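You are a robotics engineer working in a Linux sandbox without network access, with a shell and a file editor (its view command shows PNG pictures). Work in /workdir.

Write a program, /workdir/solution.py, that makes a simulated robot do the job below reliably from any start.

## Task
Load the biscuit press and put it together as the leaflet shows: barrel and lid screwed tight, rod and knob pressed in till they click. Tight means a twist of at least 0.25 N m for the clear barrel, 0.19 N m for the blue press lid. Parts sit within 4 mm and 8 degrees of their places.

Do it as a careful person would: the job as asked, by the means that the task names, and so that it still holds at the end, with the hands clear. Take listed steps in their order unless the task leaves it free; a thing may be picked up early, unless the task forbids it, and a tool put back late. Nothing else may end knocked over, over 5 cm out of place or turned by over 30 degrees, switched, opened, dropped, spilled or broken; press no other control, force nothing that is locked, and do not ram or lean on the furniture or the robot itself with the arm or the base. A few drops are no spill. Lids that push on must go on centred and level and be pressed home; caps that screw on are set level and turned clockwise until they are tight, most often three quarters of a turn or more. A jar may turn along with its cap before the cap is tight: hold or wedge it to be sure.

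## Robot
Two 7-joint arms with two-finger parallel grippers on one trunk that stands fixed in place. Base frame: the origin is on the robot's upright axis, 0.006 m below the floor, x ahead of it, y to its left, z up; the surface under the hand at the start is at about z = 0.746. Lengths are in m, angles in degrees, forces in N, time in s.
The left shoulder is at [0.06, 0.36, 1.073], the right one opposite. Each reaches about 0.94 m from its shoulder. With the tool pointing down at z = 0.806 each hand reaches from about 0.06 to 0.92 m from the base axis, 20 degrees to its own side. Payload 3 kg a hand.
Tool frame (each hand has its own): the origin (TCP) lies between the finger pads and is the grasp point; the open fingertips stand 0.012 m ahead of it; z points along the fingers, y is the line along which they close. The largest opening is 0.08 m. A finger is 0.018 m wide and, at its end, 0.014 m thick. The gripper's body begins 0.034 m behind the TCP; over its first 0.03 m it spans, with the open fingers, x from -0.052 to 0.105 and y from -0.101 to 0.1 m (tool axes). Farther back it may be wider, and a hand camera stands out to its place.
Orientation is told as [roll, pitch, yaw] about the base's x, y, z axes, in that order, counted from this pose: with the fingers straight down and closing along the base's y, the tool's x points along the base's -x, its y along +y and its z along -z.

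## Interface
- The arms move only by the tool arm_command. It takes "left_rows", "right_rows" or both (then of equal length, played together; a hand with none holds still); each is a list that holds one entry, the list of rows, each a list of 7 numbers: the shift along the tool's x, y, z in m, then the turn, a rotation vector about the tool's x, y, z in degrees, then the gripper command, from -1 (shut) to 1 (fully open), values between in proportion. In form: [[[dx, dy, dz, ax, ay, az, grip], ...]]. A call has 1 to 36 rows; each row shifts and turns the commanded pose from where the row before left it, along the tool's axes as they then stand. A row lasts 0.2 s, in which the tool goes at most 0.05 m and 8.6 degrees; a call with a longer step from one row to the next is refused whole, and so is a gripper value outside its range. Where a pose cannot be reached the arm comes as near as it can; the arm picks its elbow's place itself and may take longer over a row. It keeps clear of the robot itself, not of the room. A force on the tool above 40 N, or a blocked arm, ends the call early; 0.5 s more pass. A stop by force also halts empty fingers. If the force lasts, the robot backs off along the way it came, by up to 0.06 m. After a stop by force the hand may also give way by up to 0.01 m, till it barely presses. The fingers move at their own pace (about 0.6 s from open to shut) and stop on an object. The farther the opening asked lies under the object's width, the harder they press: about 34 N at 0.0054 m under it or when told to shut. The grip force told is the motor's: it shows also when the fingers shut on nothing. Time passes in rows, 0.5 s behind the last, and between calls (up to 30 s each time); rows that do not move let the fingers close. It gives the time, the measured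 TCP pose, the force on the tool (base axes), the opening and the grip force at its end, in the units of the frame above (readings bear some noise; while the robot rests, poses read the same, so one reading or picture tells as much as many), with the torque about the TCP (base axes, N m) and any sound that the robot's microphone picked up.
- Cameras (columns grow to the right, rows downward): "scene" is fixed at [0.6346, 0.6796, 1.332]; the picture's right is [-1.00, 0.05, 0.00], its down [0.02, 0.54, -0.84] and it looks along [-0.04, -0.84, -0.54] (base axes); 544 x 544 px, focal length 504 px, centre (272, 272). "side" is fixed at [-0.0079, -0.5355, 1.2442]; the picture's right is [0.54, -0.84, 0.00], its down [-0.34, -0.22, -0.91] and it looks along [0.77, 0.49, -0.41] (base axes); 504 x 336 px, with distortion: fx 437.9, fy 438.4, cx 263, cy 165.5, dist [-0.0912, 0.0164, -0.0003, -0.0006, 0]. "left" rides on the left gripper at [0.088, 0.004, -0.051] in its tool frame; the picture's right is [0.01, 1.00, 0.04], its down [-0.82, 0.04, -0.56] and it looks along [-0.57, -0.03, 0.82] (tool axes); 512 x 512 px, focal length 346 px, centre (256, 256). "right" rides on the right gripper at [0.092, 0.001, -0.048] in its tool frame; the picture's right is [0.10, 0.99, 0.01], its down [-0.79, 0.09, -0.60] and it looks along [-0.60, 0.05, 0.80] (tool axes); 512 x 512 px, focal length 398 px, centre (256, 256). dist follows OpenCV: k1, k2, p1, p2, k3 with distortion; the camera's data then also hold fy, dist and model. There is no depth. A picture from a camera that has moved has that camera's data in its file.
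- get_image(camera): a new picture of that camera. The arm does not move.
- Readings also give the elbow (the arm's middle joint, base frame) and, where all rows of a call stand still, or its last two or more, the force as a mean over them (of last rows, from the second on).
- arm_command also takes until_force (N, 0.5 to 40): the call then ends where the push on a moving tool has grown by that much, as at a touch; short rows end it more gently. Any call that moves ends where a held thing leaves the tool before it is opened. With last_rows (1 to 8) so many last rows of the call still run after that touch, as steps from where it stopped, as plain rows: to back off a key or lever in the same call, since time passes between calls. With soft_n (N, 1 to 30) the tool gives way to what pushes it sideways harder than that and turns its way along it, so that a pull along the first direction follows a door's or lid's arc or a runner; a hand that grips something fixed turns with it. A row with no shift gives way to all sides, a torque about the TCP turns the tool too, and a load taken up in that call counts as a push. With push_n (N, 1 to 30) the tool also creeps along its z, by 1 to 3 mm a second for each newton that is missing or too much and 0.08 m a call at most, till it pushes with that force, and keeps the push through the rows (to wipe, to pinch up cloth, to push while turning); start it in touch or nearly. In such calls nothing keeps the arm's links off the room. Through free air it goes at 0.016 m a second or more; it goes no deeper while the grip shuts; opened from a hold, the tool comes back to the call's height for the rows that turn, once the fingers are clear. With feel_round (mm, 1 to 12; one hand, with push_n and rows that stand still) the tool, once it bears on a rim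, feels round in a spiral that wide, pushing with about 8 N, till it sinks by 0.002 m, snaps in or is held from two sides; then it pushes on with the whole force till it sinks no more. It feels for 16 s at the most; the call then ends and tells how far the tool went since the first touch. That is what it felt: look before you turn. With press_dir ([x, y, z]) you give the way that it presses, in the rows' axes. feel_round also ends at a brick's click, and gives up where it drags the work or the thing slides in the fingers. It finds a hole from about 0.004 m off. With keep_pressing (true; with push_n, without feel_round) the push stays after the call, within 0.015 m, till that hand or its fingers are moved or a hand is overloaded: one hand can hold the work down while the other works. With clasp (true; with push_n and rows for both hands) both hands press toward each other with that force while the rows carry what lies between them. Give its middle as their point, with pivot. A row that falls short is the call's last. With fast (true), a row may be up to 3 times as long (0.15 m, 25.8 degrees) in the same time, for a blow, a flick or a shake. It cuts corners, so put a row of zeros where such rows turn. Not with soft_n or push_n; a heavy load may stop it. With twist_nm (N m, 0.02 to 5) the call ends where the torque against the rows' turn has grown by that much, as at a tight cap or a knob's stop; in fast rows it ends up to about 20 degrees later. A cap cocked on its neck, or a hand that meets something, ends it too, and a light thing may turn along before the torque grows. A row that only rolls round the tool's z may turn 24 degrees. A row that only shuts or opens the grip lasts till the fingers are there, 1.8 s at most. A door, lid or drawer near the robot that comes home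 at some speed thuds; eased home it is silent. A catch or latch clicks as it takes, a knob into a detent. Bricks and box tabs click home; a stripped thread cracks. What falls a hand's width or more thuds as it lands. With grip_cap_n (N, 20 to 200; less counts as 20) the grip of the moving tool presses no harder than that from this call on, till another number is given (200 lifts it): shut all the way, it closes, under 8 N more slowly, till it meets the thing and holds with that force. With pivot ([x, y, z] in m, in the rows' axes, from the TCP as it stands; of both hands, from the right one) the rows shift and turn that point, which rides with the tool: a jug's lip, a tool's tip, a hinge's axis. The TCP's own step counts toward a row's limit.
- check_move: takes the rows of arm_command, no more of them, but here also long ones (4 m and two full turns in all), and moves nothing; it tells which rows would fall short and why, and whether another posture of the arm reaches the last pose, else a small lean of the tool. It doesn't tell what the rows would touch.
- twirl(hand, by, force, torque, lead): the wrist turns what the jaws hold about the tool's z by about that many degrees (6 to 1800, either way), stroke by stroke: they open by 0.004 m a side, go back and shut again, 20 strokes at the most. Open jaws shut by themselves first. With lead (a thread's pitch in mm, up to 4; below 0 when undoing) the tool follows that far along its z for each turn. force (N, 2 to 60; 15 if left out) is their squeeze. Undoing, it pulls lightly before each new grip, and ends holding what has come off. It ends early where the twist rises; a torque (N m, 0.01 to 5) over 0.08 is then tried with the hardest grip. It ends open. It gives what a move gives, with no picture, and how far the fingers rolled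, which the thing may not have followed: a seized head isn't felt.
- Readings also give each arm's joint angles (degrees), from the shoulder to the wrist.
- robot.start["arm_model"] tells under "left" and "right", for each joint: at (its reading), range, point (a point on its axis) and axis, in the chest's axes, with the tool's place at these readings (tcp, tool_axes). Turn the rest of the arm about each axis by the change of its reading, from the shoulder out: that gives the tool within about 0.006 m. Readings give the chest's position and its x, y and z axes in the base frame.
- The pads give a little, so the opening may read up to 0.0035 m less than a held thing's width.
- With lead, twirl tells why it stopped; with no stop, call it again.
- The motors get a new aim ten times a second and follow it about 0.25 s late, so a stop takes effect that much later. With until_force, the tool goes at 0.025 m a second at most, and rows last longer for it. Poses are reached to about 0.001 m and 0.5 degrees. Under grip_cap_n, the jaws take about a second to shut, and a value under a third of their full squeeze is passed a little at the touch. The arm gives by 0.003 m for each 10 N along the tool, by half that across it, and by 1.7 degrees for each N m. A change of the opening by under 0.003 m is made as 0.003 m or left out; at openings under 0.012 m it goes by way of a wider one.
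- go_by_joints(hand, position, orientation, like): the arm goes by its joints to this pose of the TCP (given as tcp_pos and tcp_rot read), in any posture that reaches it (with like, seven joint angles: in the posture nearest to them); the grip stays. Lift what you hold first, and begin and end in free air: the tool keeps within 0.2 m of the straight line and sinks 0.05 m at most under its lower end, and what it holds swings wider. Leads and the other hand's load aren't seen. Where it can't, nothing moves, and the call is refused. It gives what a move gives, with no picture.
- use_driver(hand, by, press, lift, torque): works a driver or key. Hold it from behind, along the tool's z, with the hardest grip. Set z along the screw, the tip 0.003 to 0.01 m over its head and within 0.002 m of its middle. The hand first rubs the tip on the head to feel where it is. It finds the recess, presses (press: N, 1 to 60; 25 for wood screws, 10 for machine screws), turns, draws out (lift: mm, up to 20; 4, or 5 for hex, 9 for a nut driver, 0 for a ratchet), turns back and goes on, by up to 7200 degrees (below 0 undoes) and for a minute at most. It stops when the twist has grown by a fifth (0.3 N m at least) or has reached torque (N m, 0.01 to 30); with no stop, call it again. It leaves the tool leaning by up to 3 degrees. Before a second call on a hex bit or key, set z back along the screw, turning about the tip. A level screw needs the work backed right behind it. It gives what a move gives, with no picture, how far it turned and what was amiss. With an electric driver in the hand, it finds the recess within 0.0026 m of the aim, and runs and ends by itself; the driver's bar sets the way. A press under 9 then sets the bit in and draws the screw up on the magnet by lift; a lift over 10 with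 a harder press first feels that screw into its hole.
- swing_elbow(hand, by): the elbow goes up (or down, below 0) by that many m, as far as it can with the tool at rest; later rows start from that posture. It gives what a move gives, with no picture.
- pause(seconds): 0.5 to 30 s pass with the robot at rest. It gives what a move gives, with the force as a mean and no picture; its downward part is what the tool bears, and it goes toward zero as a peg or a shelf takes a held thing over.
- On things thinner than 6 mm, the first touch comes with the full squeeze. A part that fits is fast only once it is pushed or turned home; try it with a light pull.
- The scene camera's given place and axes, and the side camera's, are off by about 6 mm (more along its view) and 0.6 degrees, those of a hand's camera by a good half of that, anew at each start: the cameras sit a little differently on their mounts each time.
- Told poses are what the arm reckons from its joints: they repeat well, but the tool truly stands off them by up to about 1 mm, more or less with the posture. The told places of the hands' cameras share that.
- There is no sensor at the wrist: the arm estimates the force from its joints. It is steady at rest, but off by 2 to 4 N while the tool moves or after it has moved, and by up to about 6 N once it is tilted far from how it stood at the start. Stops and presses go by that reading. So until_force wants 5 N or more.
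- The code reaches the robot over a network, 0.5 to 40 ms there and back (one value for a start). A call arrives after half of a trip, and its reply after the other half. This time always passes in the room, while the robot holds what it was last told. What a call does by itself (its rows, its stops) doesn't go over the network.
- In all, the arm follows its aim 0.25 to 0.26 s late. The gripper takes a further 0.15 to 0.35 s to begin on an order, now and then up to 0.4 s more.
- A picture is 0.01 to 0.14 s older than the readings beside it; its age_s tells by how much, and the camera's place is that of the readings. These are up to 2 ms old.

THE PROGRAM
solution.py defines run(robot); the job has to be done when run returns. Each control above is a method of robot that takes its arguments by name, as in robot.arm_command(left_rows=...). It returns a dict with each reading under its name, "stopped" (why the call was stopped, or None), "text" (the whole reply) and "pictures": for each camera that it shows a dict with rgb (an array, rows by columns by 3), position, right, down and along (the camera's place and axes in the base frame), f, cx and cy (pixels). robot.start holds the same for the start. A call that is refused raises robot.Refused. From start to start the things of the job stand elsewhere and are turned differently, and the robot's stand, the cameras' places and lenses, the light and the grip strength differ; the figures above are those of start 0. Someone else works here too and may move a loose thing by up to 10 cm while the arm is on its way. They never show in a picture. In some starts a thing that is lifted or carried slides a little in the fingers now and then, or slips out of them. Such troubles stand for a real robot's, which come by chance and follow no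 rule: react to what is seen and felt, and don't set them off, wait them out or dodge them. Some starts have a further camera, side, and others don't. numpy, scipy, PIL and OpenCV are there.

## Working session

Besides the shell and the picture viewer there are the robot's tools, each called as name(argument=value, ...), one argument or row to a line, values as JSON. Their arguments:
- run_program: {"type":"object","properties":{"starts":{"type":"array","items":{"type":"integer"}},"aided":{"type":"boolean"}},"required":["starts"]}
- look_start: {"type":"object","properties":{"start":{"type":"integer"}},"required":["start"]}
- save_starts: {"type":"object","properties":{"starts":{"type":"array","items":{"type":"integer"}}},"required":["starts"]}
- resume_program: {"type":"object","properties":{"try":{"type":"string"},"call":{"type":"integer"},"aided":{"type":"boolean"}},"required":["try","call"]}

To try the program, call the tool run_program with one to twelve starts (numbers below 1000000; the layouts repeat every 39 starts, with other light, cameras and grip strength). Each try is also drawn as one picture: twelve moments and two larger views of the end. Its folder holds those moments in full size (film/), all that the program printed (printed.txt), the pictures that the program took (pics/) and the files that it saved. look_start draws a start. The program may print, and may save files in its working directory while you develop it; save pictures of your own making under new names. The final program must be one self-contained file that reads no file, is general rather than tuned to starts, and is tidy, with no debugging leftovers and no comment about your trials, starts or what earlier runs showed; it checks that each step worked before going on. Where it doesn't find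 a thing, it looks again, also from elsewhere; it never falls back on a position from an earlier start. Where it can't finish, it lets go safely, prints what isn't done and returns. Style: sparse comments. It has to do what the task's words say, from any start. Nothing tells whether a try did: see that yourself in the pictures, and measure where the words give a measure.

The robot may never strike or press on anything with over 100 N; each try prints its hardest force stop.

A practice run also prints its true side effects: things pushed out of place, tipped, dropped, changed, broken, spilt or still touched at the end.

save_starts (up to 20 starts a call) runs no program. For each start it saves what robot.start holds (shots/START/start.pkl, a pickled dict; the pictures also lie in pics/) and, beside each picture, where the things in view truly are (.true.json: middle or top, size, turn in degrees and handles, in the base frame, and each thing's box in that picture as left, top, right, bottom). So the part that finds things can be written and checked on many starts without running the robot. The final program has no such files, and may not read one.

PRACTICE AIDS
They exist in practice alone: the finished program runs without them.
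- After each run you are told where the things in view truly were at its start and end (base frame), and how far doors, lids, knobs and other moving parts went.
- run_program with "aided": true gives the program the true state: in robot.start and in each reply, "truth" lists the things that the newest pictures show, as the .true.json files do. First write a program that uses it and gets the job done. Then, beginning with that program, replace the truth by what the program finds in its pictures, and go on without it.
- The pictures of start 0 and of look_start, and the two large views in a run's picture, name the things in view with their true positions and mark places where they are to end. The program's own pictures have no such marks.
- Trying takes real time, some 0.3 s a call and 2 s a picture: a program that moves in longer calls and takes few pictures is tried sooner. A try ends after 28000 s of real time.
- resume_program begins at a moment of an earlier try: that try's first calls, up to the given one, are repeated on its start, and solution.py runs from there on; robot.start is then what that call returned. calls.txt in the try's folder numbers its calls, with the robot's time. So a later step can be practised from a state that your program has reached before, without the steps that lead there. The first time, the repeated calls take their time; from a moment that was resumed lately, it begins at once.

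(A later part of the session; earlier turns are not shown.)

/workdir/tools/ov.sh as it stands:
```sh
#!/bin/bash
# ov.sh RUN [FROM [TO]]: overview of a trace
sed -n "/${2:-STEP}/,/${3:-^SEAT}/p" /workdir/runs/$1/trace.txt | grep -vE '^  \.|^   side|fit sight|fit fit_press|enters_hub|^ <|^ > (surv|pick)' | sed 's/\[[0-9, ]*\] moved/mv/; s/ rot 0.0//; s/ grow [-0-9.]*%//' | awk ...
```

run_program(
  starts=[172,173,174,175,176,177,178,179],
  aided=true,
)

```text
start 172: the program ran to its end; ended at 1693 s after 1124 calls; force stops 0; side effects: none; picture: runs/062_start172/film.png
truly, at the start (base frame, m): press foot middle [0.724, 0.113, 0.751], turned -169.0 degrees; star disc middle [0.715, 0.332, 0.771], turned 99.0 degrees; chilled dough log middle [0.577, 0.252, 0.779], turned 159.0 degrees; white piston middle [0.751, -0.004, 0.753], turned 1.0 degrees; red dosing collar middle [0.818, 0.127, 0.748], turned 150.0 degrees; black cross handle middle [0.611, -0.076, 0.746], turned 46.0 degrees; clear barrel middle [0.62, 0.064, 0.763], turned 179.0 degrees; piston rod middle [0.71, 0.259, 0.789], turned 79.0 degrees; blue press lid middle [0.625, -0.228, 0.752], turned -152.0 degrees; blue end knob middle [0.846, 0.197, 0.748], turned 145.0 degrees; parts holder middle [0.711, 0.299, 0.754], turned -92.0 degrees; biscuit chimney middle [0.73, 0.545, 0.757], turned -101.0 degrees
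truly, at the end (base frame, m): press foot middle [0.456, -0.006, 0.751], turned 168.0 degrees; star disc middle [0.457, -0.007, 0.752], turned -44.0 degrees; chilled dough log middle [0.457, -0.006, 0.794], turned 83.0 degrees; white piston middle [0.456, -0.006, 0.849], turned 71.0 degrees; red dosing collar middle [0.456, -0.006, 0.88], turned 60.0 degrees; black cross handle middle [0.455, -0.006, 0.922], turned 180.0 degrees; clear barrel middle [0.456, -0.006, 0.804], turned 12.0 degrees; piston rod middle [0.456, -0.006, 0.893], turned -1.0 degrees; blue press lid middle [0.456, -0.006, 0.858], turned -88.0 degrees; blue end knob middle [0.456, -0.006, 0.94], turned 70.0 degrees
Could not screw in the barrel: there is no room for the hand

start 173: the program ran to its end; ended at 1474 s after 908 calls; force stops 0; side effects: none; picture: runs/062_start173/film.png
truly, at the start (base frame, m): press foot middle [0.873, -0.077, 0.747], turned 97.0 degrees; star disc middle [0.617, 0.025, 0.768], turned 27.0 degrees; chilled dough log middle [0.731, 0.141, 0.776], turned 56.0 degrees; white piston middle [0.681, -0.121, 0.749], turned 18.0 degrees; red dosing collar middle [0.762, -0.09, 0.743], turned -145.0 degrees; black cross handle middle [0.77, -0.203, 0.742], turned 159.0 degrees; clear barrel middle [0.777, 0.021, 0.759], turned -173.0 degrees; piston rod middle [0.572, -0.04, 0.787], turned 170.0 degrees; blue press lid middle [0.602, -0.299, 0.748], turned 155.0 degrees; blue end knob middle [0.709, -0.081, 0.744], turned 17.0 degrees; parts holder middle [0.596, -0.005, 0.75], turned -124.0 degrees; biscuit chimney middle [0.754, 0.329, 0.752], turned -101.0 degrees; biscuit fence middle [0.847, 0.185, 0.758], turned -104.0 degrees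; red lollipop middle [0.898, 0.152, 0.772], turned -104.0 degrees; biscuit fence middle [0.871, 0.278, 0.758], turned -104.0 degrees; biscuit tree middle [0.915, 0.219, 0.773], turned -104.0 degrees
truly, at the end (base frame, m): press foot middle [0.463, -0.11, 0.747], turned 165.0 degrees; star disc middle [0.463, -0.11, 0.748], turned 20.0 degrees; chilled dough log middle [0.465, -0.11, 0.792], turned -24.0 degrees; white piston middle [0.463, -0.11, 0.849], turned 64.0 degrees; red dosing collar middle [0.462, -0.11, 0.882], turned -93.0 degrees; black cross handle middle [0.463, -0.11, 0.925], turned -165.0 degrees; clear barrel middle [0.463, -0.11, 0.802], turned -12.0 degrees; piston rod middle [0.463, -0.11, 0.895], turned -96.0 degrees; blue press lid middle [0.463, -0.11, 0.858], turned -164.0 degrees; blue end knob middle [0.463, -0.11, 0.944], turned 121.0 degrees

start 174: the program ran to its end; ended at 1555 s after 1019 calls; force stops 0; side effects: none; picture: runs/062_start174/film.png
truly, at the start (base frame, m): press foot middle [0.73, 0.106, 0.754], turned -175.0 degrees; star disc middle [0.61, 0.172, 0.775], turned -75.0 degrees; chilled dough log middle [0.714, -0.074, 0.782], turned -170.0 degrees; white piston middle [0.511, -0.267, 0.755], turned -16.0 degrees; red dosing collar middle [0.538, -0.071, 0.75], turned -104.0 degrees; black cross handle middle [0.718, -0.008, 0.749], turned -9.0 degrees; clear barrel middle [0.475, -0.056, 0.766], turned 99.0 degrees; piston rod middle [0.59, 0.095, 0.793], turned -140.0 degrees; blue press lid middle [0.523, -0.151, 0.754], turned -172.0 degrees; blue end knob middle [0.407, 0.095, 0.75], turned -59.0 degrees; parts holder middle [0.599, 0.136, 0.757], turned -102.0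 degrees; biscuit chimney middle [0.556, 0.386, 0.761], turned -100.0 degrees; biscuit fence middle [0.709, 0.375, 0.764], turned -54.0 degrees; biscuit fence middle [0.765, 0.298, 0.764], turned -54.0 degrees; red lollipop middle [0.822, 0.316, 0.778], turned -54.0 degrees; biscuit tree middle [0.782, 0.371, 0.779], turned -54.0 degrees
truly, at the end (base frame, m): press foot middle [0.473, 0.152, 0.754], turned 158.0 degrees; star disc middle [0.473, 0.152, 0.755], turned -117.0 degrees; chilled dough log middle [0.471, 0.151, 0.798], turned -99.0 degrees; white piston middle [0.473, 0.152, 0.855], turned 54.0 degrees; red dosing collar middle [0.473, 0.152, 0.887], turned -31.0 degrees; black cross handle middle [0.473, 0.151, 0.93], turned 6.0 degrees; clear barrel middle [0.473, 0.152, 0.809], turned -95.0 degrees; piston rod middle [0.473, 0.152, 0.901], turned 125.0 degrees; blue press lid middle [0.473, 0.152, 0.864], turned 159.0 degrees; blue end knob middle [0.473, 0.152, 0.949], turned 119.0 degrees; biscuit chimney middle [0.556, 0.386, 0.761], turned -100.0 degrees; biscuit fence middle [0.709, 0.375, 0.764], turned -54.0 degrees; biscuit tree middle [0.74, 0.43, 0.779], turned -54.0 degrees
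Could not slip on the handle: the handle slipped out of the fingers

start 175: the program ran to its end; ended at 1602 s after 1057 calls; force stops 0; side effects: none; picture: runs/062_start175/film.png
truly, at the start (base frame, m): press foot middle [0.527, -0.035, 0.754], turned 162.0 degrees; star disc middle [0.581, 0.316, 0.775], turned -86.0 degrees; chilled dough log middle [0.785, 0.398, 0.783], turned -100.0 degrees; white piston middle [0.491, 0.08, 0.756], turned 116.0 degrees; red dosing collar middle [0.57, 0.157, 0.751], turned 107.0 degrees; black cross handle middle [0.798, 0.183, 0.75], turned -116.0 degrees; clear barrel middle [0.783, 0.005, 0.766], turned 25.0 degrees; piston rod middle [0.591, 0.247, 0.793], turned -146.0 degrees; blue press lid middle [0.666, -0.171, 0.755], turned 56.0 degrees; blue end knob middle [0.706, 0.123, 0.751], turned -29.0 degrees; parts holder middle [0.582, 0.287, 0.757], turned -78.0 degrees; biscuit chimney middle [0.6, 0.51, 0.76], turned -118.0 degrees
truly, at the end (base frame, m): press foot middle [0.44, 0.007, 0.754], turned 126.0 degrees; star disc middle [0.44, 0.008, 0.755], turned 104.0 degrees; chilled dough log middle [0.439, 0.007, 0.798], turned -178.0 degrees; white piston middle [0.44, 0.008, 0.854], turned 59.0 degrees; red dosing collar middle [0.44, 0.008, 0.886], turned 94.0 degrees; black cross handle middle [0.44, 0.007, 0.928], turned -169.0 degrees; clear barrel middle [0.44, 0.007, 0.808], turned -26.0 degrees; piston rod middle [0.44, 0.008, 0.899], turned 136.0 degrees; blue press lid middle [0.44, 0.007, 0.863], turned -25.0 degrees; blue end knob middle [0.44, 0.008, 0.946], turned -102.0 degrees; biscuit chimney middle [0.6, 0.51, 0.76], turned -118.0 degrees; parts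 holder middle [0.582, 0.287, 0.757], turned -78.0 degrees; biscuit fence middle [0.692, 0.49, 0.765], turned -78.0 degrees; biscuit fence middle [0.672, 0.582, 0.765], turned -78.0 degrees
Could not put in the piston: the fingers missed the piston

start 176: the program ran to its end; ended at 1440 s after 911 calls; force stops 0; side effects: none; picture: runs/062_start176/film.png
truly, at the start (base frame, m): press foot middle [0.803, -0.152, 0.76], turned 177.0 degrees; star disc middle [0.518, 0.12, 0.78], turned -135.0 degrees; chilled dough log middle [0.58, -0.12, 0.788], turned -175.0 degrees; white piston middle [0.779, -0.323, 0.761], turned -60.0 degrees; red dosing collar middle [0.819, 0.026, 0.756], turned -90.0 degrees; black cross handle middle [0.721, -0.046, 0.755], turned 136.0 degrees; clear barrel middle [0.681, 0.167, 0.771], turned 130.0 degrees; piston rod middle [0.507, 0.047, 0.798], turned 118.0 degrees; blue press lid middle [0.623, -0.045, 0.76], turned -141.0 degrees; blue end knob middle [0.663, -0.091, 0.756], turned 157.0 degrees; parts holder middle [0.515, 0.087, 0.763], turned -102.0 degrees; biscuit fence middle [0.746, 0.321, 0.771], turned -82.0 degrees; red lollipop middle [0.806, 0.31, 0.786], turned -82.0 degrees; biscuit chimney middle [0.586, 0.429, 0.766], turned -129.0 degrees; biscuit fence middle [0.732, 0.418, 0.771], turned -82.0 degrees; biscuit tree middle [0.797, 0.38, 0.787], turned -82.0 degrees
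truly, at the end (base frame, m): press foot middle [0.43, -0.072, 0.76], turned 156.0 degrees; star disc middle [0.43, -0.071, 0.761], turned -173.0 degrees; chilled dough log middle [0.43, -0.072, 0.803], turned -116.0 degrees; white piston middle [0.429, -0.072, 0.859], turned 12.0 degrees; red dosing collar middle [0.43, -0.072, 0.891], turned -167.0 degrees; black cross handle middle [0.429, -0.071, 0.934], turned -179.0 degrees; clear barrel middle [0.43, -0.072, 0.814], turned -117.0 degrees; piston rod middle [0.429, -0.072, 0.905], turned 41.0 degrees; blue press lid middle [0.43, -0.072, 0.869], turned 133.0 degrees; blue end knob middle [0.429, -0.072, 0.952], turned -127.0 degrees; biscuit chimney middle [0.586, 0.429, 0.766], turned -129.0 degrees; biscuit fence middle [0.732, 0.418, 0.771], turned -82.0 degrees

start 177: the program ran to its end; ended at 919 s after 861 calls; force stops 0; side effects: gin roof1 broken; picture: runs/062_start177/film.png
truly, at the start (base frame, m): press foot middle [0.816, -0.078, 0.746], turned 21.0 degrees; star disc middle [0.583, -0.031, 0.765], turned -74.0 degrees; chilled dough log middle [0.749, -0.008, 0.772], turned -40.0 degrees; white piston middle [0.69, -0.486, 0.747], turned -96.0 degrees; red dosing collar middle [0.62, -0.334, 0.743], turned 111.0 degrees; black cross handle middle [0.483, -0.388, 0.742], turned -98.0 degrees; clear barrel middle [0.693, -0.22, 0.757], turned 16.0 degrees; piston rod middle [0.556, -0.098, 0.782], turned -169.0 degrees; blue press lid middle [0.528, -0.452, 0.746], turned -6.0 degrees; blue end knob middle [0.587, -0.255, 0.743], turned -39.0 degrees; biscuit fence middle [0.767, 0.179, 0.757], turned -83.0 degrees; biscuit fence middle [0.778, 0.086, 0.757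], turned -83.0 degrees; red lollipop middle [0.836, 0.074, 0.771], turned -83.0 degrees; biscuit tree middle [0.828, 0.141, 0.772], turned -83.0 degrees; biscuit chimney middle [0.704, 0.298, 0.752], turned -106.0 degrees; biscuit tree middle [0.82, 0.212, 0.772], turned -83.0 degrees
truly, at the end (base frame, m): 
Could not lay in the star disc: there is no room for the hand
Could not lay in the star disc: something is in the fingers' way
Could not lay in the star disc: something is in the fingers' way
Could not lay in the star disc: the disc cannot be taken
Could not lay in the star disc: the disc is not where it was seen
Could not lay in the star disc: the disc is not where it was seen
Not done: lay in the star disc, screw in the barrel, load the dough, put in the piston, click in the rod, screw on the lid, slip on the collar, slip on the handle, click on the knob

start 178: the program ran to its end; ended at 1450 s after 915 calls; force stops 0; side effects: none; picture: runs/062_start178/film.png
truly, at the start (base frame, m): press foot middle [0.838, -0.244, 0.76], turned 78.0 degrees; star disc middle [0.645, 0.269, 0.78], turned -74.0 degrees; chilled dough log middle [0.9, 0.205, 0.787], turned -77.0 degrees; white piston middle [0.754, 0.16, 0.762], turned -67.0 degrees; red dosing collar middle [0.706, -0.089, 0.757], turned 146.0 degrees; black cross handle middle [0.604, -0.078, 0.756], turned 156.0 degrees; clear barrel middle [0.684, 0.08, 0.772], turned -163.0 degrees; piston rod middle [0.676, 0.209, 0.797], turned -38.0 degrees; blue press lid middle [0.799, -0.056, 0.761], turned 177.0 degrees; blue end knob middle [0.839, 0.067, 0.757], turned 141.0 degrees; parts holder middle [0.655, 0.242, 0.763], turned -58.0 degrees
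truly, at the end (base frame, m): press foot middle [0.488, -0.002, 0.76], turned 29.0 degrees; star disc middle [0.489, -0.003, 0.761], turned 179.0 degrees; chilled dough log middle [0.488, -0.001, 0.802], turned -141.0 degrees; white piston middle [0.487, -0.002, 0.855], turned -141.0 degrees; red dosing collar middle [0.487, -0.002, 0.885], turned -143.0 degrees; black cross handle middle [0.487, -0.002, 0.925], turned 180.0 degrees; clear barrel middle [0.488, -0.002, 0.812], turned 83.0 degrees; piston rod middle [0.487, -0.002, 0.898], turned -114.0 degrees; blue press lid middle [0.488, -0.002, 0.864], turned 33.0 degrees; blue end knob middle [0.487, -0.002, 0.943], turned 67.0 degrees; biscuit chimney middle [0.664, 0.462, 0.768], turned -118.0 degrees; parts holder middle [0.655, 0.242, 0.763], turned -58.0 degrees

start 179: the program ran to its end; ended at 1638 s after 1103 calls; force stops 0; side effects: none; picture: runs/062_start179/film.png
truly, at the start (base frame, m): press foot middle [0.732, 0.354, 0.751], turned 85.0 degrees; star disc middle [0.656, 0.322, 0.77], turned -73.0 degrees; chilled dough log middle [0.74, 0.481, 0.777], turned -7.0 degrees; white piston middle [0.757, 0.26, 0.752], turned -78.0 degrees; red dosing collar middle [0.619, -0.107, 0.748], turned -52.0 degrees; black cross handle middle [0.755, 0.012, 0.747], turned 29.0 degrees; clear barrel middle [0.554, 0.121, 0.762], turned 10.0 degrees; piston rod middle [0.68, 0.258, 0.786], turned 35.0 degrees; blue press lid middle [0.778, 0.127, 0.752], turned -140.0 degrees; blue end knob middle [0.804, 0.191, 0.748], turned 73.0 degrees; biscuit chimney middle [0.538, 0.639, 0.757], turned -118.0 degrees; biscuit fence middle [0.664, 0.586, 0.764], turned -74.0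 degrees; red lollipop middle [0.726, 0.583, 0.779], turned -74.0 degrees; biscuit fence middle [0.637, 0.681, 0.764], turned -74.0 degrees; biscuit tree middle [0.707, 0.651, 0.78], turned -74.0 degrees; biscuit rack middle [0.679, 0.642, 0.748], turned -74.0 degrees
truly, at the end (base frame, m): press foot middle [0.481, -0.023, 0.751], turned 62.0 degrees; star disc middle [0.481, -0.024, 0.752], turned -129.0 degrees; chilled dough log middle [0.481, -0.021, 0.791], turned -50.0 degrees; white piston middle [0.48, -0.023, 0.842], turned 175.0 degrees; red dosing collar middle [0.48, -0.023, 0.871], turned -65.0 degrees; black cross handle middle [0.48, -0.023, 0.909], turned 1.0 degrees; clear barrel middle [0.481, -0.023, 0.8], turned -14.0 degrees; piston rod middle [0.48, -0.023, 0.883], turned -44.0 degrees; blue press lid middle [0.481, -0.023, 0.85], turned 36.0 degrees; blue end knob middle [0.48, -0.023, 0.926], turned -1.0 degrees; biscuit chimney middle [0.538, 0.639, 0.757], turned -118.0 degrees; biscuit fence middle [0.664, 0.586, 0.764], turned -74.0 degrees
Could not screw in the barrel: the lid is not where it was seen
```

```bash
cd /workdir; cat /tmp/mockall.out; W=190 bash tools/ov.sh 062_start177 | head -36; grep FAILED runs/062_start17[2459]/trace.txt | cut -c1-230; grep -c JOINTS runs/062*/trace.txt | tr '\n' ' '; grep -h "JOINTS refused" runs/062*/trace.txt | head -5; grep -c "out of reach\|leant\|blocked" runs/062*/trace.txt | tr '\n' ' '
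```

```text
STEP 0 look over the table
   spot lid [532 -450 753] z1.0 0 score 0.67 rival 0.16 err [4 2 7] tilt 0
   spot dough [748 -8 780] z1.0 0 score 0.61 rival 0.24 err [-1 1 8] tilt 0
   spot disc [585 -32 768] z1.0 31 score 0.74 rival 0.33 err [2 -2 3] tilt 0
   spot piston [698 -485 748] z1.0 0 score 0.64 rival 0.26 err [8 1 1] tilt 0
   spot knob [590 -252 744] z1.0 0 score 0.67 rival 0.12 err [3 3 1] tilt 0
   spot collar [625 -330 744] z1.0 0 score 0.66 rival 0.28 err [5 4 1] tilt 0
   spot foot [822 -78 747] z1.0 0 score 0.54 rival 0.18 err [7 0 1] tilt 0
   spot handle [490 -385 743] z1.0 0 score 0.53 rival 0.33 err [7 3 1] tilt 0
   spot rod [560 -93 783] z1.0 4 score 0.61 rival 0.45 err [4 5 1] tilt 0
   spot barrel [698 -218 758] z0.0 0 score 0.39 rival 0.20 err [5 2 1] tilt 90
STEP 109 stand the foot
  fit locate foot mv [-1.4 1.1 0.3] err [-0.6 -0.3 0.9] tilt 0 score 0.65 0.67
 > set_down 125 right
  fit locate foot mv [-8.9 -9.2 -0.1] rot -0.1 err [-1.6 -3.6 -0.1] tilt 90 score 0.40 0.31
 > set_down 142 right
  fit locate foot mv [-2.1 -0.8 0.4] err [-1.8 -0.8 -22.9](old) tilt 180 score 0.41 0.38
 > set_down 157 right 
  fit calibrate foot mv [3.1 0.1 0.0] err [0.2 -0.2 0.6] tilt 180 mount [2.0 -1.9 -1.5] [0.17 1.51 0.05] score 0.49 0.39
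  fit calibrate foot mv [-0.0 -0.9 0.0] err [0.1 -1.1 0.6] tilt 180 mount [5.1 4.2 5.5] [-0.04 -0.62 -0.09] score 0.50 0.42
STEP 200 lay in the star disc
  fit locate disc mv [-0.8 1.0 0.6] err [0.3 0.0 1.2] tilt 0 score 0.85 0.88
  SIGHT disc shift [-0.2 0.3 -0.2] turn [0.0 0.3 -0.0] relerr [0.4 0.1 0.7] blind [0.6 -0.2 0.9] tilt 0
 > sink 229 right  
  fit refined disc mv [-0.3 0.4 1.5] err [-0.2 -0.4 -7.4] tilt 0  score 0.84 0.88
  fit locate foot mv [0.5 -0.8 -4.0] err [0.6 -1.1 -3.6] tilt 180 score 0.42 0.42
FAILED 262 lay in the star disc Cramped('there is no room for the hand') ['fit_disc', 'tip_out_disc', 'go', 'rank']
 > set_down 265 left
   presence foot 0.72/3 barrel 0.36/2 dough 0.64/2 piston 0.25/5 rod 0.23/5 lid 0.39/5 collar 0.21/3 handle 0.15/7 knob 0.18/4
   spot lid [520 -453 747] z1.0 0 score 0.66 rival 0.13 err [-8 -1 1] tilt 0
   spot disc [758 638 736] z1.0 0 score 0.33 rival 0.31 err [263 390 -26] tilt 0
   spot piston [680 -488 748] z1.0 0 score 0.62 rival 0.22 err [-10 -2 1] tilt 0
   spot knob [578 -255 744] z1.0 0 score 0.68 rival 0.23 err [-9 0 1] tilt 0
   spot collar [610 -335 743] z1.0 0 score 0.63 rival 0.17 err [-10 -1 0] tilt 0
   spot handle [478 -390 742] z1.0 0 score 0.52 rival 0.39 err [-5 -2 0] tilt 0
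   press err [-1.8 -1.3 -2.1] score 0.73
runs/062_start172/trace.txt:FAILED 270 screw in the barrel Cramped('there is no room for the hand') ['fit_barrel', 'try_lid', 'steadied', 'go', 'rank']
runs/062_start174/trace.txt:FAILED 780 slip on the handle Slipped('the handle slipped out of the fingers') ['add', 'insert', 'present', 'go', 'travel', 'follow', 'check_load']
runs/062_start175/trace.txt:FAILED 524 put in the piston Trouble('the fingers missed the piston') ['add', 'insert', 'take', 'pick']
runs/062_start179/trace.txt:FAILED 253 screw in the barrel Trouble('the lid is not where it was seen') ['fit_barrel', 'try_lid', 'take', 'pick', 'locate']
runs/062_start172/trace.txt:14 runs/062_start173/trace.txt:5 runs/062_start174/trace.txt:8 runs/062_start175/trace.txt:9 runs/062_start176/trace.txt:9 runs/062_start177/trace.txt:4 runs/062_start178/trace.txt:11 runs/062_start179/trace.txt:12 runs/062_start172/trace.txt:0 runs/062_start173/trace.txt:0 runs/062_start174/trace.txt:0 runs/062_start175/trace.txt:0 runs/062_start176/trace.txt:0 runs/062_start177/trace.txt:0 runs/062_start178/trace.txt:0 runs/062_start179/trace.txt:0 
```

```bash
cd /workdir && wc -l dev/*.py && cat dev/scene.py
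```

```text
    25 dev/base0.py
    46 dev/base1.py
   271 dev/core.py
   118 dev/dbg.py
    24 dev/dbg_old.py
   153 dev/find.py
    18 dev/main.py
   149 dev/parts.py
   163 dev/plan.py
   255 dev/scene.py
   816 dev/task.py
   140 dev/view.py
  2178 total
def distance(points, to):
    return cKDTree(to).query(points)[0] if len(to) else np.full(len(points), 9.0)


def confirmed(clouds, distinct):
    """The points, thinned out, that show in two scans or lie on a wide surface of a colour distinct from the table's."""
    cloud = np.concatenate(clouds)
    cloud = cloud[(cloud[:, 0] > 0.2) & (cloud[:, 0] < 1.2) & (np.abs(cloud[:, 1]) < 0.85) & (cloud[:, 2] > 0.0075)]
    size = np.where(cloud[:, 2:] > 0.11, 0.01, 0.005)
    cloud = np.unique(np.round(cloud / size) * size, axis=0)
    distinct = np.unique(np.round(distinct / 0.01) * 0.01, axis=0)
    witnesses = sum(distance(cloud, own) < 0.005 + 0.03 * cloud[:, 2] for own in clouds)
    return cloud[(witnesses > 1) | (cKDTree(distinct).query_ball_point(cloud, 0.025, return_length=True) > 16)]


def without_specks(cloud):
    cells = tuple(np.round(cloud[:, :2] / 0.005 + [0, 175]).astype(int).T)
    ground = np.zeros((250, 350), bool)
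    ground[cells] = True
    ground = ndimage.binary_opening(ndimage.binary_closing(ground, np.ones((2, 2))), np.ones((4, 4)))
    crowd = cKDTree(cloud).query_ball_point(cloud, 0.04, return_length=True)
    return cloud[np.where(cloud[:, 2] > 0.11, crowd > 12, ndimage.binary_dilation(ground)[cells])]


def front_edge(views, level):
    """The inward normal and the offset of the table's front edge, a long straight step up in brightness."""
    points = square(100, 0.004) * [0.6, 1, 1] + [0.36, 0, level]
    steps = count = 0
    for view in views:
        seen = view.sees(points - X * 0.005) & view.sees(points + X * 0.005)
        outer, inner = (sample(view.hues, view.project(points + X * side))[:, 2] for side in (-0.005, 0.005))
        steps, count = steps + seen * np.clip(inner - outer, -0.3, 0.3), count + seen
    found = []
    for normal in circle(np.arange(-35, 35, 0.5)):
        votes, bounds = np.histogram(points @ normal, 100, (0.1, 0.58), weights=steps / (count + 0.5))
        found.append((votes.max(), normal, bounds[votes.argmax() + 1]))
    return max(found, key=lambda item: item[0])[1:]


class Scene:
    """What is known of the table and of the things on it."""

    CELLS = np.stack(np.meshgrid(np.arange(0.2, 1, 0.008), np.arange(-0.72, 0.72, 0.008), [0]), -1).reshape(-1, 3)
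    PLAINEST_FIRST = "lid dough disc piston knob collar foot handle rod barrel".split()

    def __init__(self):
        self.parts = {name: Part(name, **shape) for name, shape in SHAPES.items()}
        self.press = []
        self.table = None
        self.edge = X, 0
        self.clutter = self.bare = np.zeros((0, 3))  # heights count from the table
        self.mistakes = collections.defaultdict(list)
        self.looks = collections.defaultdict(lambda: 0.3)  # how well each part showed at first
        self.disc_place = np.zeros(2)  # at first, on the block that also holds the rod
        self.backdrop = []  # the first survey's pictures, with the parts blanked

    @property
    def level(self):
        return self.table or TABLE

    def inset(self, points):
        """How far the points lie behind the table's front edge."""
        return points @ self.edge[0] - self.edge[1]

    def set_table(self, level):
        self.table = level
        for part in self.placed():
            if part not in self.press:
                part.pose[2, 3] = self.resting(part, part.pose)[2, 3]

    def placed(self):
        return [part for part in self.parts.values() if part.pose is not None]

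    def marks(self):
        """The parts of the press that show well enough to find it by."""
        return [part for part in self.press if part.name not in ("disc", "barrel", "dough")] or self.press

    def resting(self, part, pose):
        return shift(Z * (self.table + mm(part.stand) - part.surface(pose)[:, 2].min())) @ pose

    def obstacles(self, skip=()):
        points = self.clutter + Z * self.level
        for part in skip:
            if part.stand:  # the block that it stands on is flat, whatever the scan's noise says
                points = points[(np.linalg.norm(points[:, :2] - part.centre[:2], axis=1) > 0.075) | (points[:, 2] > self.table + 0.045)]
        return np.concatenate([points, *[part.surface() for part in self.placed() if part not in skip]])

    def read(self, stations):
        """Takes in a survey: triples of pictures, the middle one first."""
        views = [station[0] for station in stations]
        scans = [stereo(station[0], station[1:]) for station in stations]
        first = self.table is None
        if first:
            self.table = np.median([level for level, _ in scans])
        clouds = [view.position + (points - view.position) * (view.position[2] - self.table) / (view.position[2] - level)
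                  - Z * self.table for view, (level, points) in zip(views, scans)]
        distinct = [cloud[~view.shows_table(cloud + Z * self.table)] for view, cloud in zip(views, clouds)]
        self.clutter = confirmed(clouds, np.concatenate(distinct))
        cells = self.CELLS + Z * self.table
        self.bare = sum(view.sees(cells) * (view.shows_table(cells) - 0.3) for view in views) > 0
        self.edge = front_edge(views, self.table)
        self.bare &= self.inset(cells) > 0.02
        if first:
            self.gauge(views)
        else:
            self.update(views)
        self.clutter = without_specks(self.clutter)

    def gauge(self, views):
        """Finds the parts for the first time; the plainest ones give the scale and the table's height."""
        gauges = []
        for name in self.PLAINEST_FIRST:
            part = self.parts[name]
            if not self.spot(part, views):
                continue
            growth = self.sharpen(part, views, 0.006, 0.05)
            if len(gauges) < 4:
                gauges.append([Part.scale * growth, part.centre[2] - growth * (self.resting(part, part.pose)[2, 3] - self.table)])
                Part.scale, self.table = np.median(gauges, 0)
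            self.set_table(self.table)
            self.discount(part)
            self.looks[part] = max(0.22, self.presence(part, part.pose, views))
            if part.name == "disc":
                self.disc_place = part.centre[:2]
        self.backdrop = views
        for view, part in itertools.product(views, self.placed()):
            view.blank(part.centre + 1.3 * (part.surface() - part.centre))

    def update(self, views):
        """Searches for the parts that are no longer where they were."""
        if self.press:
            self.follow_press(views)
        lost = [part for part in map(self.parts.get, self.PLAINEST_FIRST) if part not in self.press and (
            part.pose is None or self.doubts(part, part.pose) or self.presence(part, part.pose, views) < 0.7 * self.looks[part])]
        for part in self.placed():
            if part not in lost:
                self.discount(part)
        for part in lost:
            before = part.pose
            found = self.spot(part, views, lost)
            if found:
                self.sharpen(part, views)
                self.discount(part)
            if part.name == "barrel" and found and not part.lying and before is not None and abs(before[2, 2]) > 0.9:
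                part.pose[:3, :3] = turn(X * 180 * (before[2, 2] < 0))[:3, :3]
            elif part.name == "barrel":
                part.reversible = True

    def follow_press(self, views):
        marks = [part for part in self.marks() if part.name in ("foot", "lid")]
        offsets = square(7, 0.0025)
        found = []
        for tile in square(3, 0.035):
            scores = agreement([(part, shift(tile) @ part.pose) for part in marks], views, offsets)
            found.append((scores.max(), tile + offsets[scores.argmax()]))
        score, offset = max(found, key=lambda item: item[0])
        if score < 0.15:
            raise Trouble("the press is not to be seen")
        for part in self.press:
            part.pose = shift(offset) @ part.pose

    def doubts(self, part, pose):
        return sum(np.linalg.norm(pose[:2, 3] - wrong[:2]) < 0.012 for wrong in self.mistakes[part])

    def presence(self, part, pose, views):
        """How well the views show the part at about that pose."""
        found = [np.max(match(part, pose, view, square(3, 0.0015), self.press), 1) for view in views if view.sees(pose[:3, 3])]
        return sum(score * sight for score, sight in found) / (0.5 + sum(sight for _, sight in found))

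    def sharpen(self, part, views, rise=0, growth=0):
        near = [view for view in views if view.sees(part.centre)] or views
        result = fit([part], near, [0.01, 0.01, rise, 0, 0, 8 * part.directed, growth], (0.002, 0.25))
        part.pose = result.motion @ part.pose
        if part.one_sided and not part.lying:
            part.pose = max(part.pose, part.pose @ turn(X * 180), key=lambda pose: evidence(part, pose, near))
        return 1 + result.growth

    def discount(self, part):
        """Takes the points that belong to the part out of the clutter."""
        shell = part.bulk() - Z * self.table
        heights, top = self.clutter[:, 2], shell[:, 2].max()
        own = (distance(self.clutter[:, :2], shell[:, :2]) < 0.012 + 0.15 * np.minimum(heights, top)) & (heights < 1.3 * top + 0.02)
        own &= heights > 0.032 * bool(part.stand)
        self.clutter = self.clutter[~own]

    def rod_likelihood(self, pose, views):
        """The polished rod mirrors what is round it, but when it stands its tip and shoulder shine."""
        rod = self.parts["rod"]
        spots = apply(pose, mm(rod.tubes[:, 3:]) * Z)
        glints = [sample(view.glints, view.project(spots)).mean() for view in views if view.sees(spots).all()]
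        gleam = np.clip(7 * sum(glints) / (len(glints) + 0.5), 0.3, 1.3) if pose[2, 2] > 0.9 else 0.8
        in_block = rod.stand and abs(np.linalg.norm(pose[:2, 3] - self.disc_place) - mm(73)) < 0.02
        return 2 * gleam if in_block else gleam

    def spot(self, part, views, lost=()):
        """Searches the table for a part: first as it usually rests, then on any face."""
        moved = part.pose is not None and self.presence(part, part.pose, views) < 0.17
        taken = np.concatenate([np.zeros((0, 2)), *[other.bulk()[:, :2] for other in self.placed()
                                                    if other not in (part, *lost, *self.press[1:])]])
        flat, heights = self.CELLS[:, :2], self.clutter[:, 2]
        vacant = distance(flat, taken) > 0.008
        solid = without_specks(self.clutter)
        cluttered = distance(flat, solid[:, :2]) < 0.004
        vacant &= distance(flat, solid[solid[:, 2] > 0.14, :2]) > 0.06

        def weight(pose):
            """How likely the place is: near the last one, and with bare table round it."""
            near = np.linalg.norm(flat - pose[:2, 3], axis=1) < 0.09
            ring = np.abs(distance(flat[near], part.surface(pose)[:, :2]) - 0.026) < 0.008
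            crowded = cluttered[near][ring].sum() / max(1, ring.sum())
            apart = 0 if part.pose is None else np.linalg.norm(pose[:2, 3] - part.centre[:2])
            likely = np.interp(apart, [0.11, 0.4], [1, 0.7]) * (1 if part.stand else 1 - 0.8 * crowded)
            likely *= 0.5 ** (min(distance(pose[None, :2, 3], taken)[0], self.inset(pose[:3, 3])) < 0.008)
            return likely * (self.rod_likelihood(pose, views) if part.name == "rod" else 1)

        found = [(0, part.stand, None)]
        usual, *others = part.faces()
        for face, part.stand in [(usual, part.stand), *[(face, 0) for face in [usual] * bool(part.stand) + others]]:
            rests = [self.resting(part, rest) for rest in face]
            top = part.surface(rests[0])[:, 2].max() - self.table
            where = vacant.copy()
            if len(rests) > 1 and part.colour is not BLACK:  # plain black gives no depth
                fitting = (heights > 0.8 * top - 0.008) & (heights < top + 0.02)
                where &= distance(flat, self.clutter[fitting, :2]) < max(part.length / 2, 0.035)
            if moved:
                where |= vacant & (np.linalg.norm(flat - part.centre[:2], axis=1) < 0.15)
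            prior = 1 if face is usual else 0.9
            scored = [(prior * score * weight(pose), pose) for score, pose in search(part, views, rests, self.CELLS[where], self.press)]
            for score, pose in sorted(scored, key=lambda item: -item[0])[:60]:
                if moved:  # what looked like the part before it moved is something else
                    score -= 0.8 * weight(pose) * max(0, self.presence(part, pose, self.backdrop) - 0.05)
                found.append((score * 0.6 ** (0 if moved else self.doubts(part, pose)), part.stand, pose))
            if not lost and max(item[0] for item in found) > 0.22:
                break
        score, stand, pose = max(found, key=lambda item: item[0])
        self.found = found
        part.stand, part.pose = (stand, pose) if score > 0.13 else found[0][1:]
        return part.pose is not None

    def free_spots(self, wish, skip=(), apart=0.17):
        """Bare places on the table, the best first: roomy, near the wished place, and away from anything tall."""
        things = self.obstacles(skip) - Z * self.table
        flat = self.CELLS[:, :2]
        room = distance(flat, np.concatenate([things[things[:, 2] > 0.008, :2], flat[~self.bare]]))
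        cost = (np.linalg.norm(flat - wish, axis=1) + 4 * (0.07 - room).clip(0)
                + 2 * (0.13 - distance(flat, things[things[:, 2] > 0.04, :2])).clip(0)
                + 2 * (0.22 - distance(flat, things[things[:, 2] > 0.11, :2])).clip(0)
                + 4 * (apart - distance(flat, [part.centre[:2] for part in self.press if part not in skip])).clip(0))
        cost[room < 0.042] = np.inf
        while np.isfinite(cost.min()):
            best = self.CELLS[cost.argmin()]
            yield best
            cost[np.linalg.norm(self.CELLS - best, axis=1) < 0.04] = np.inf
```

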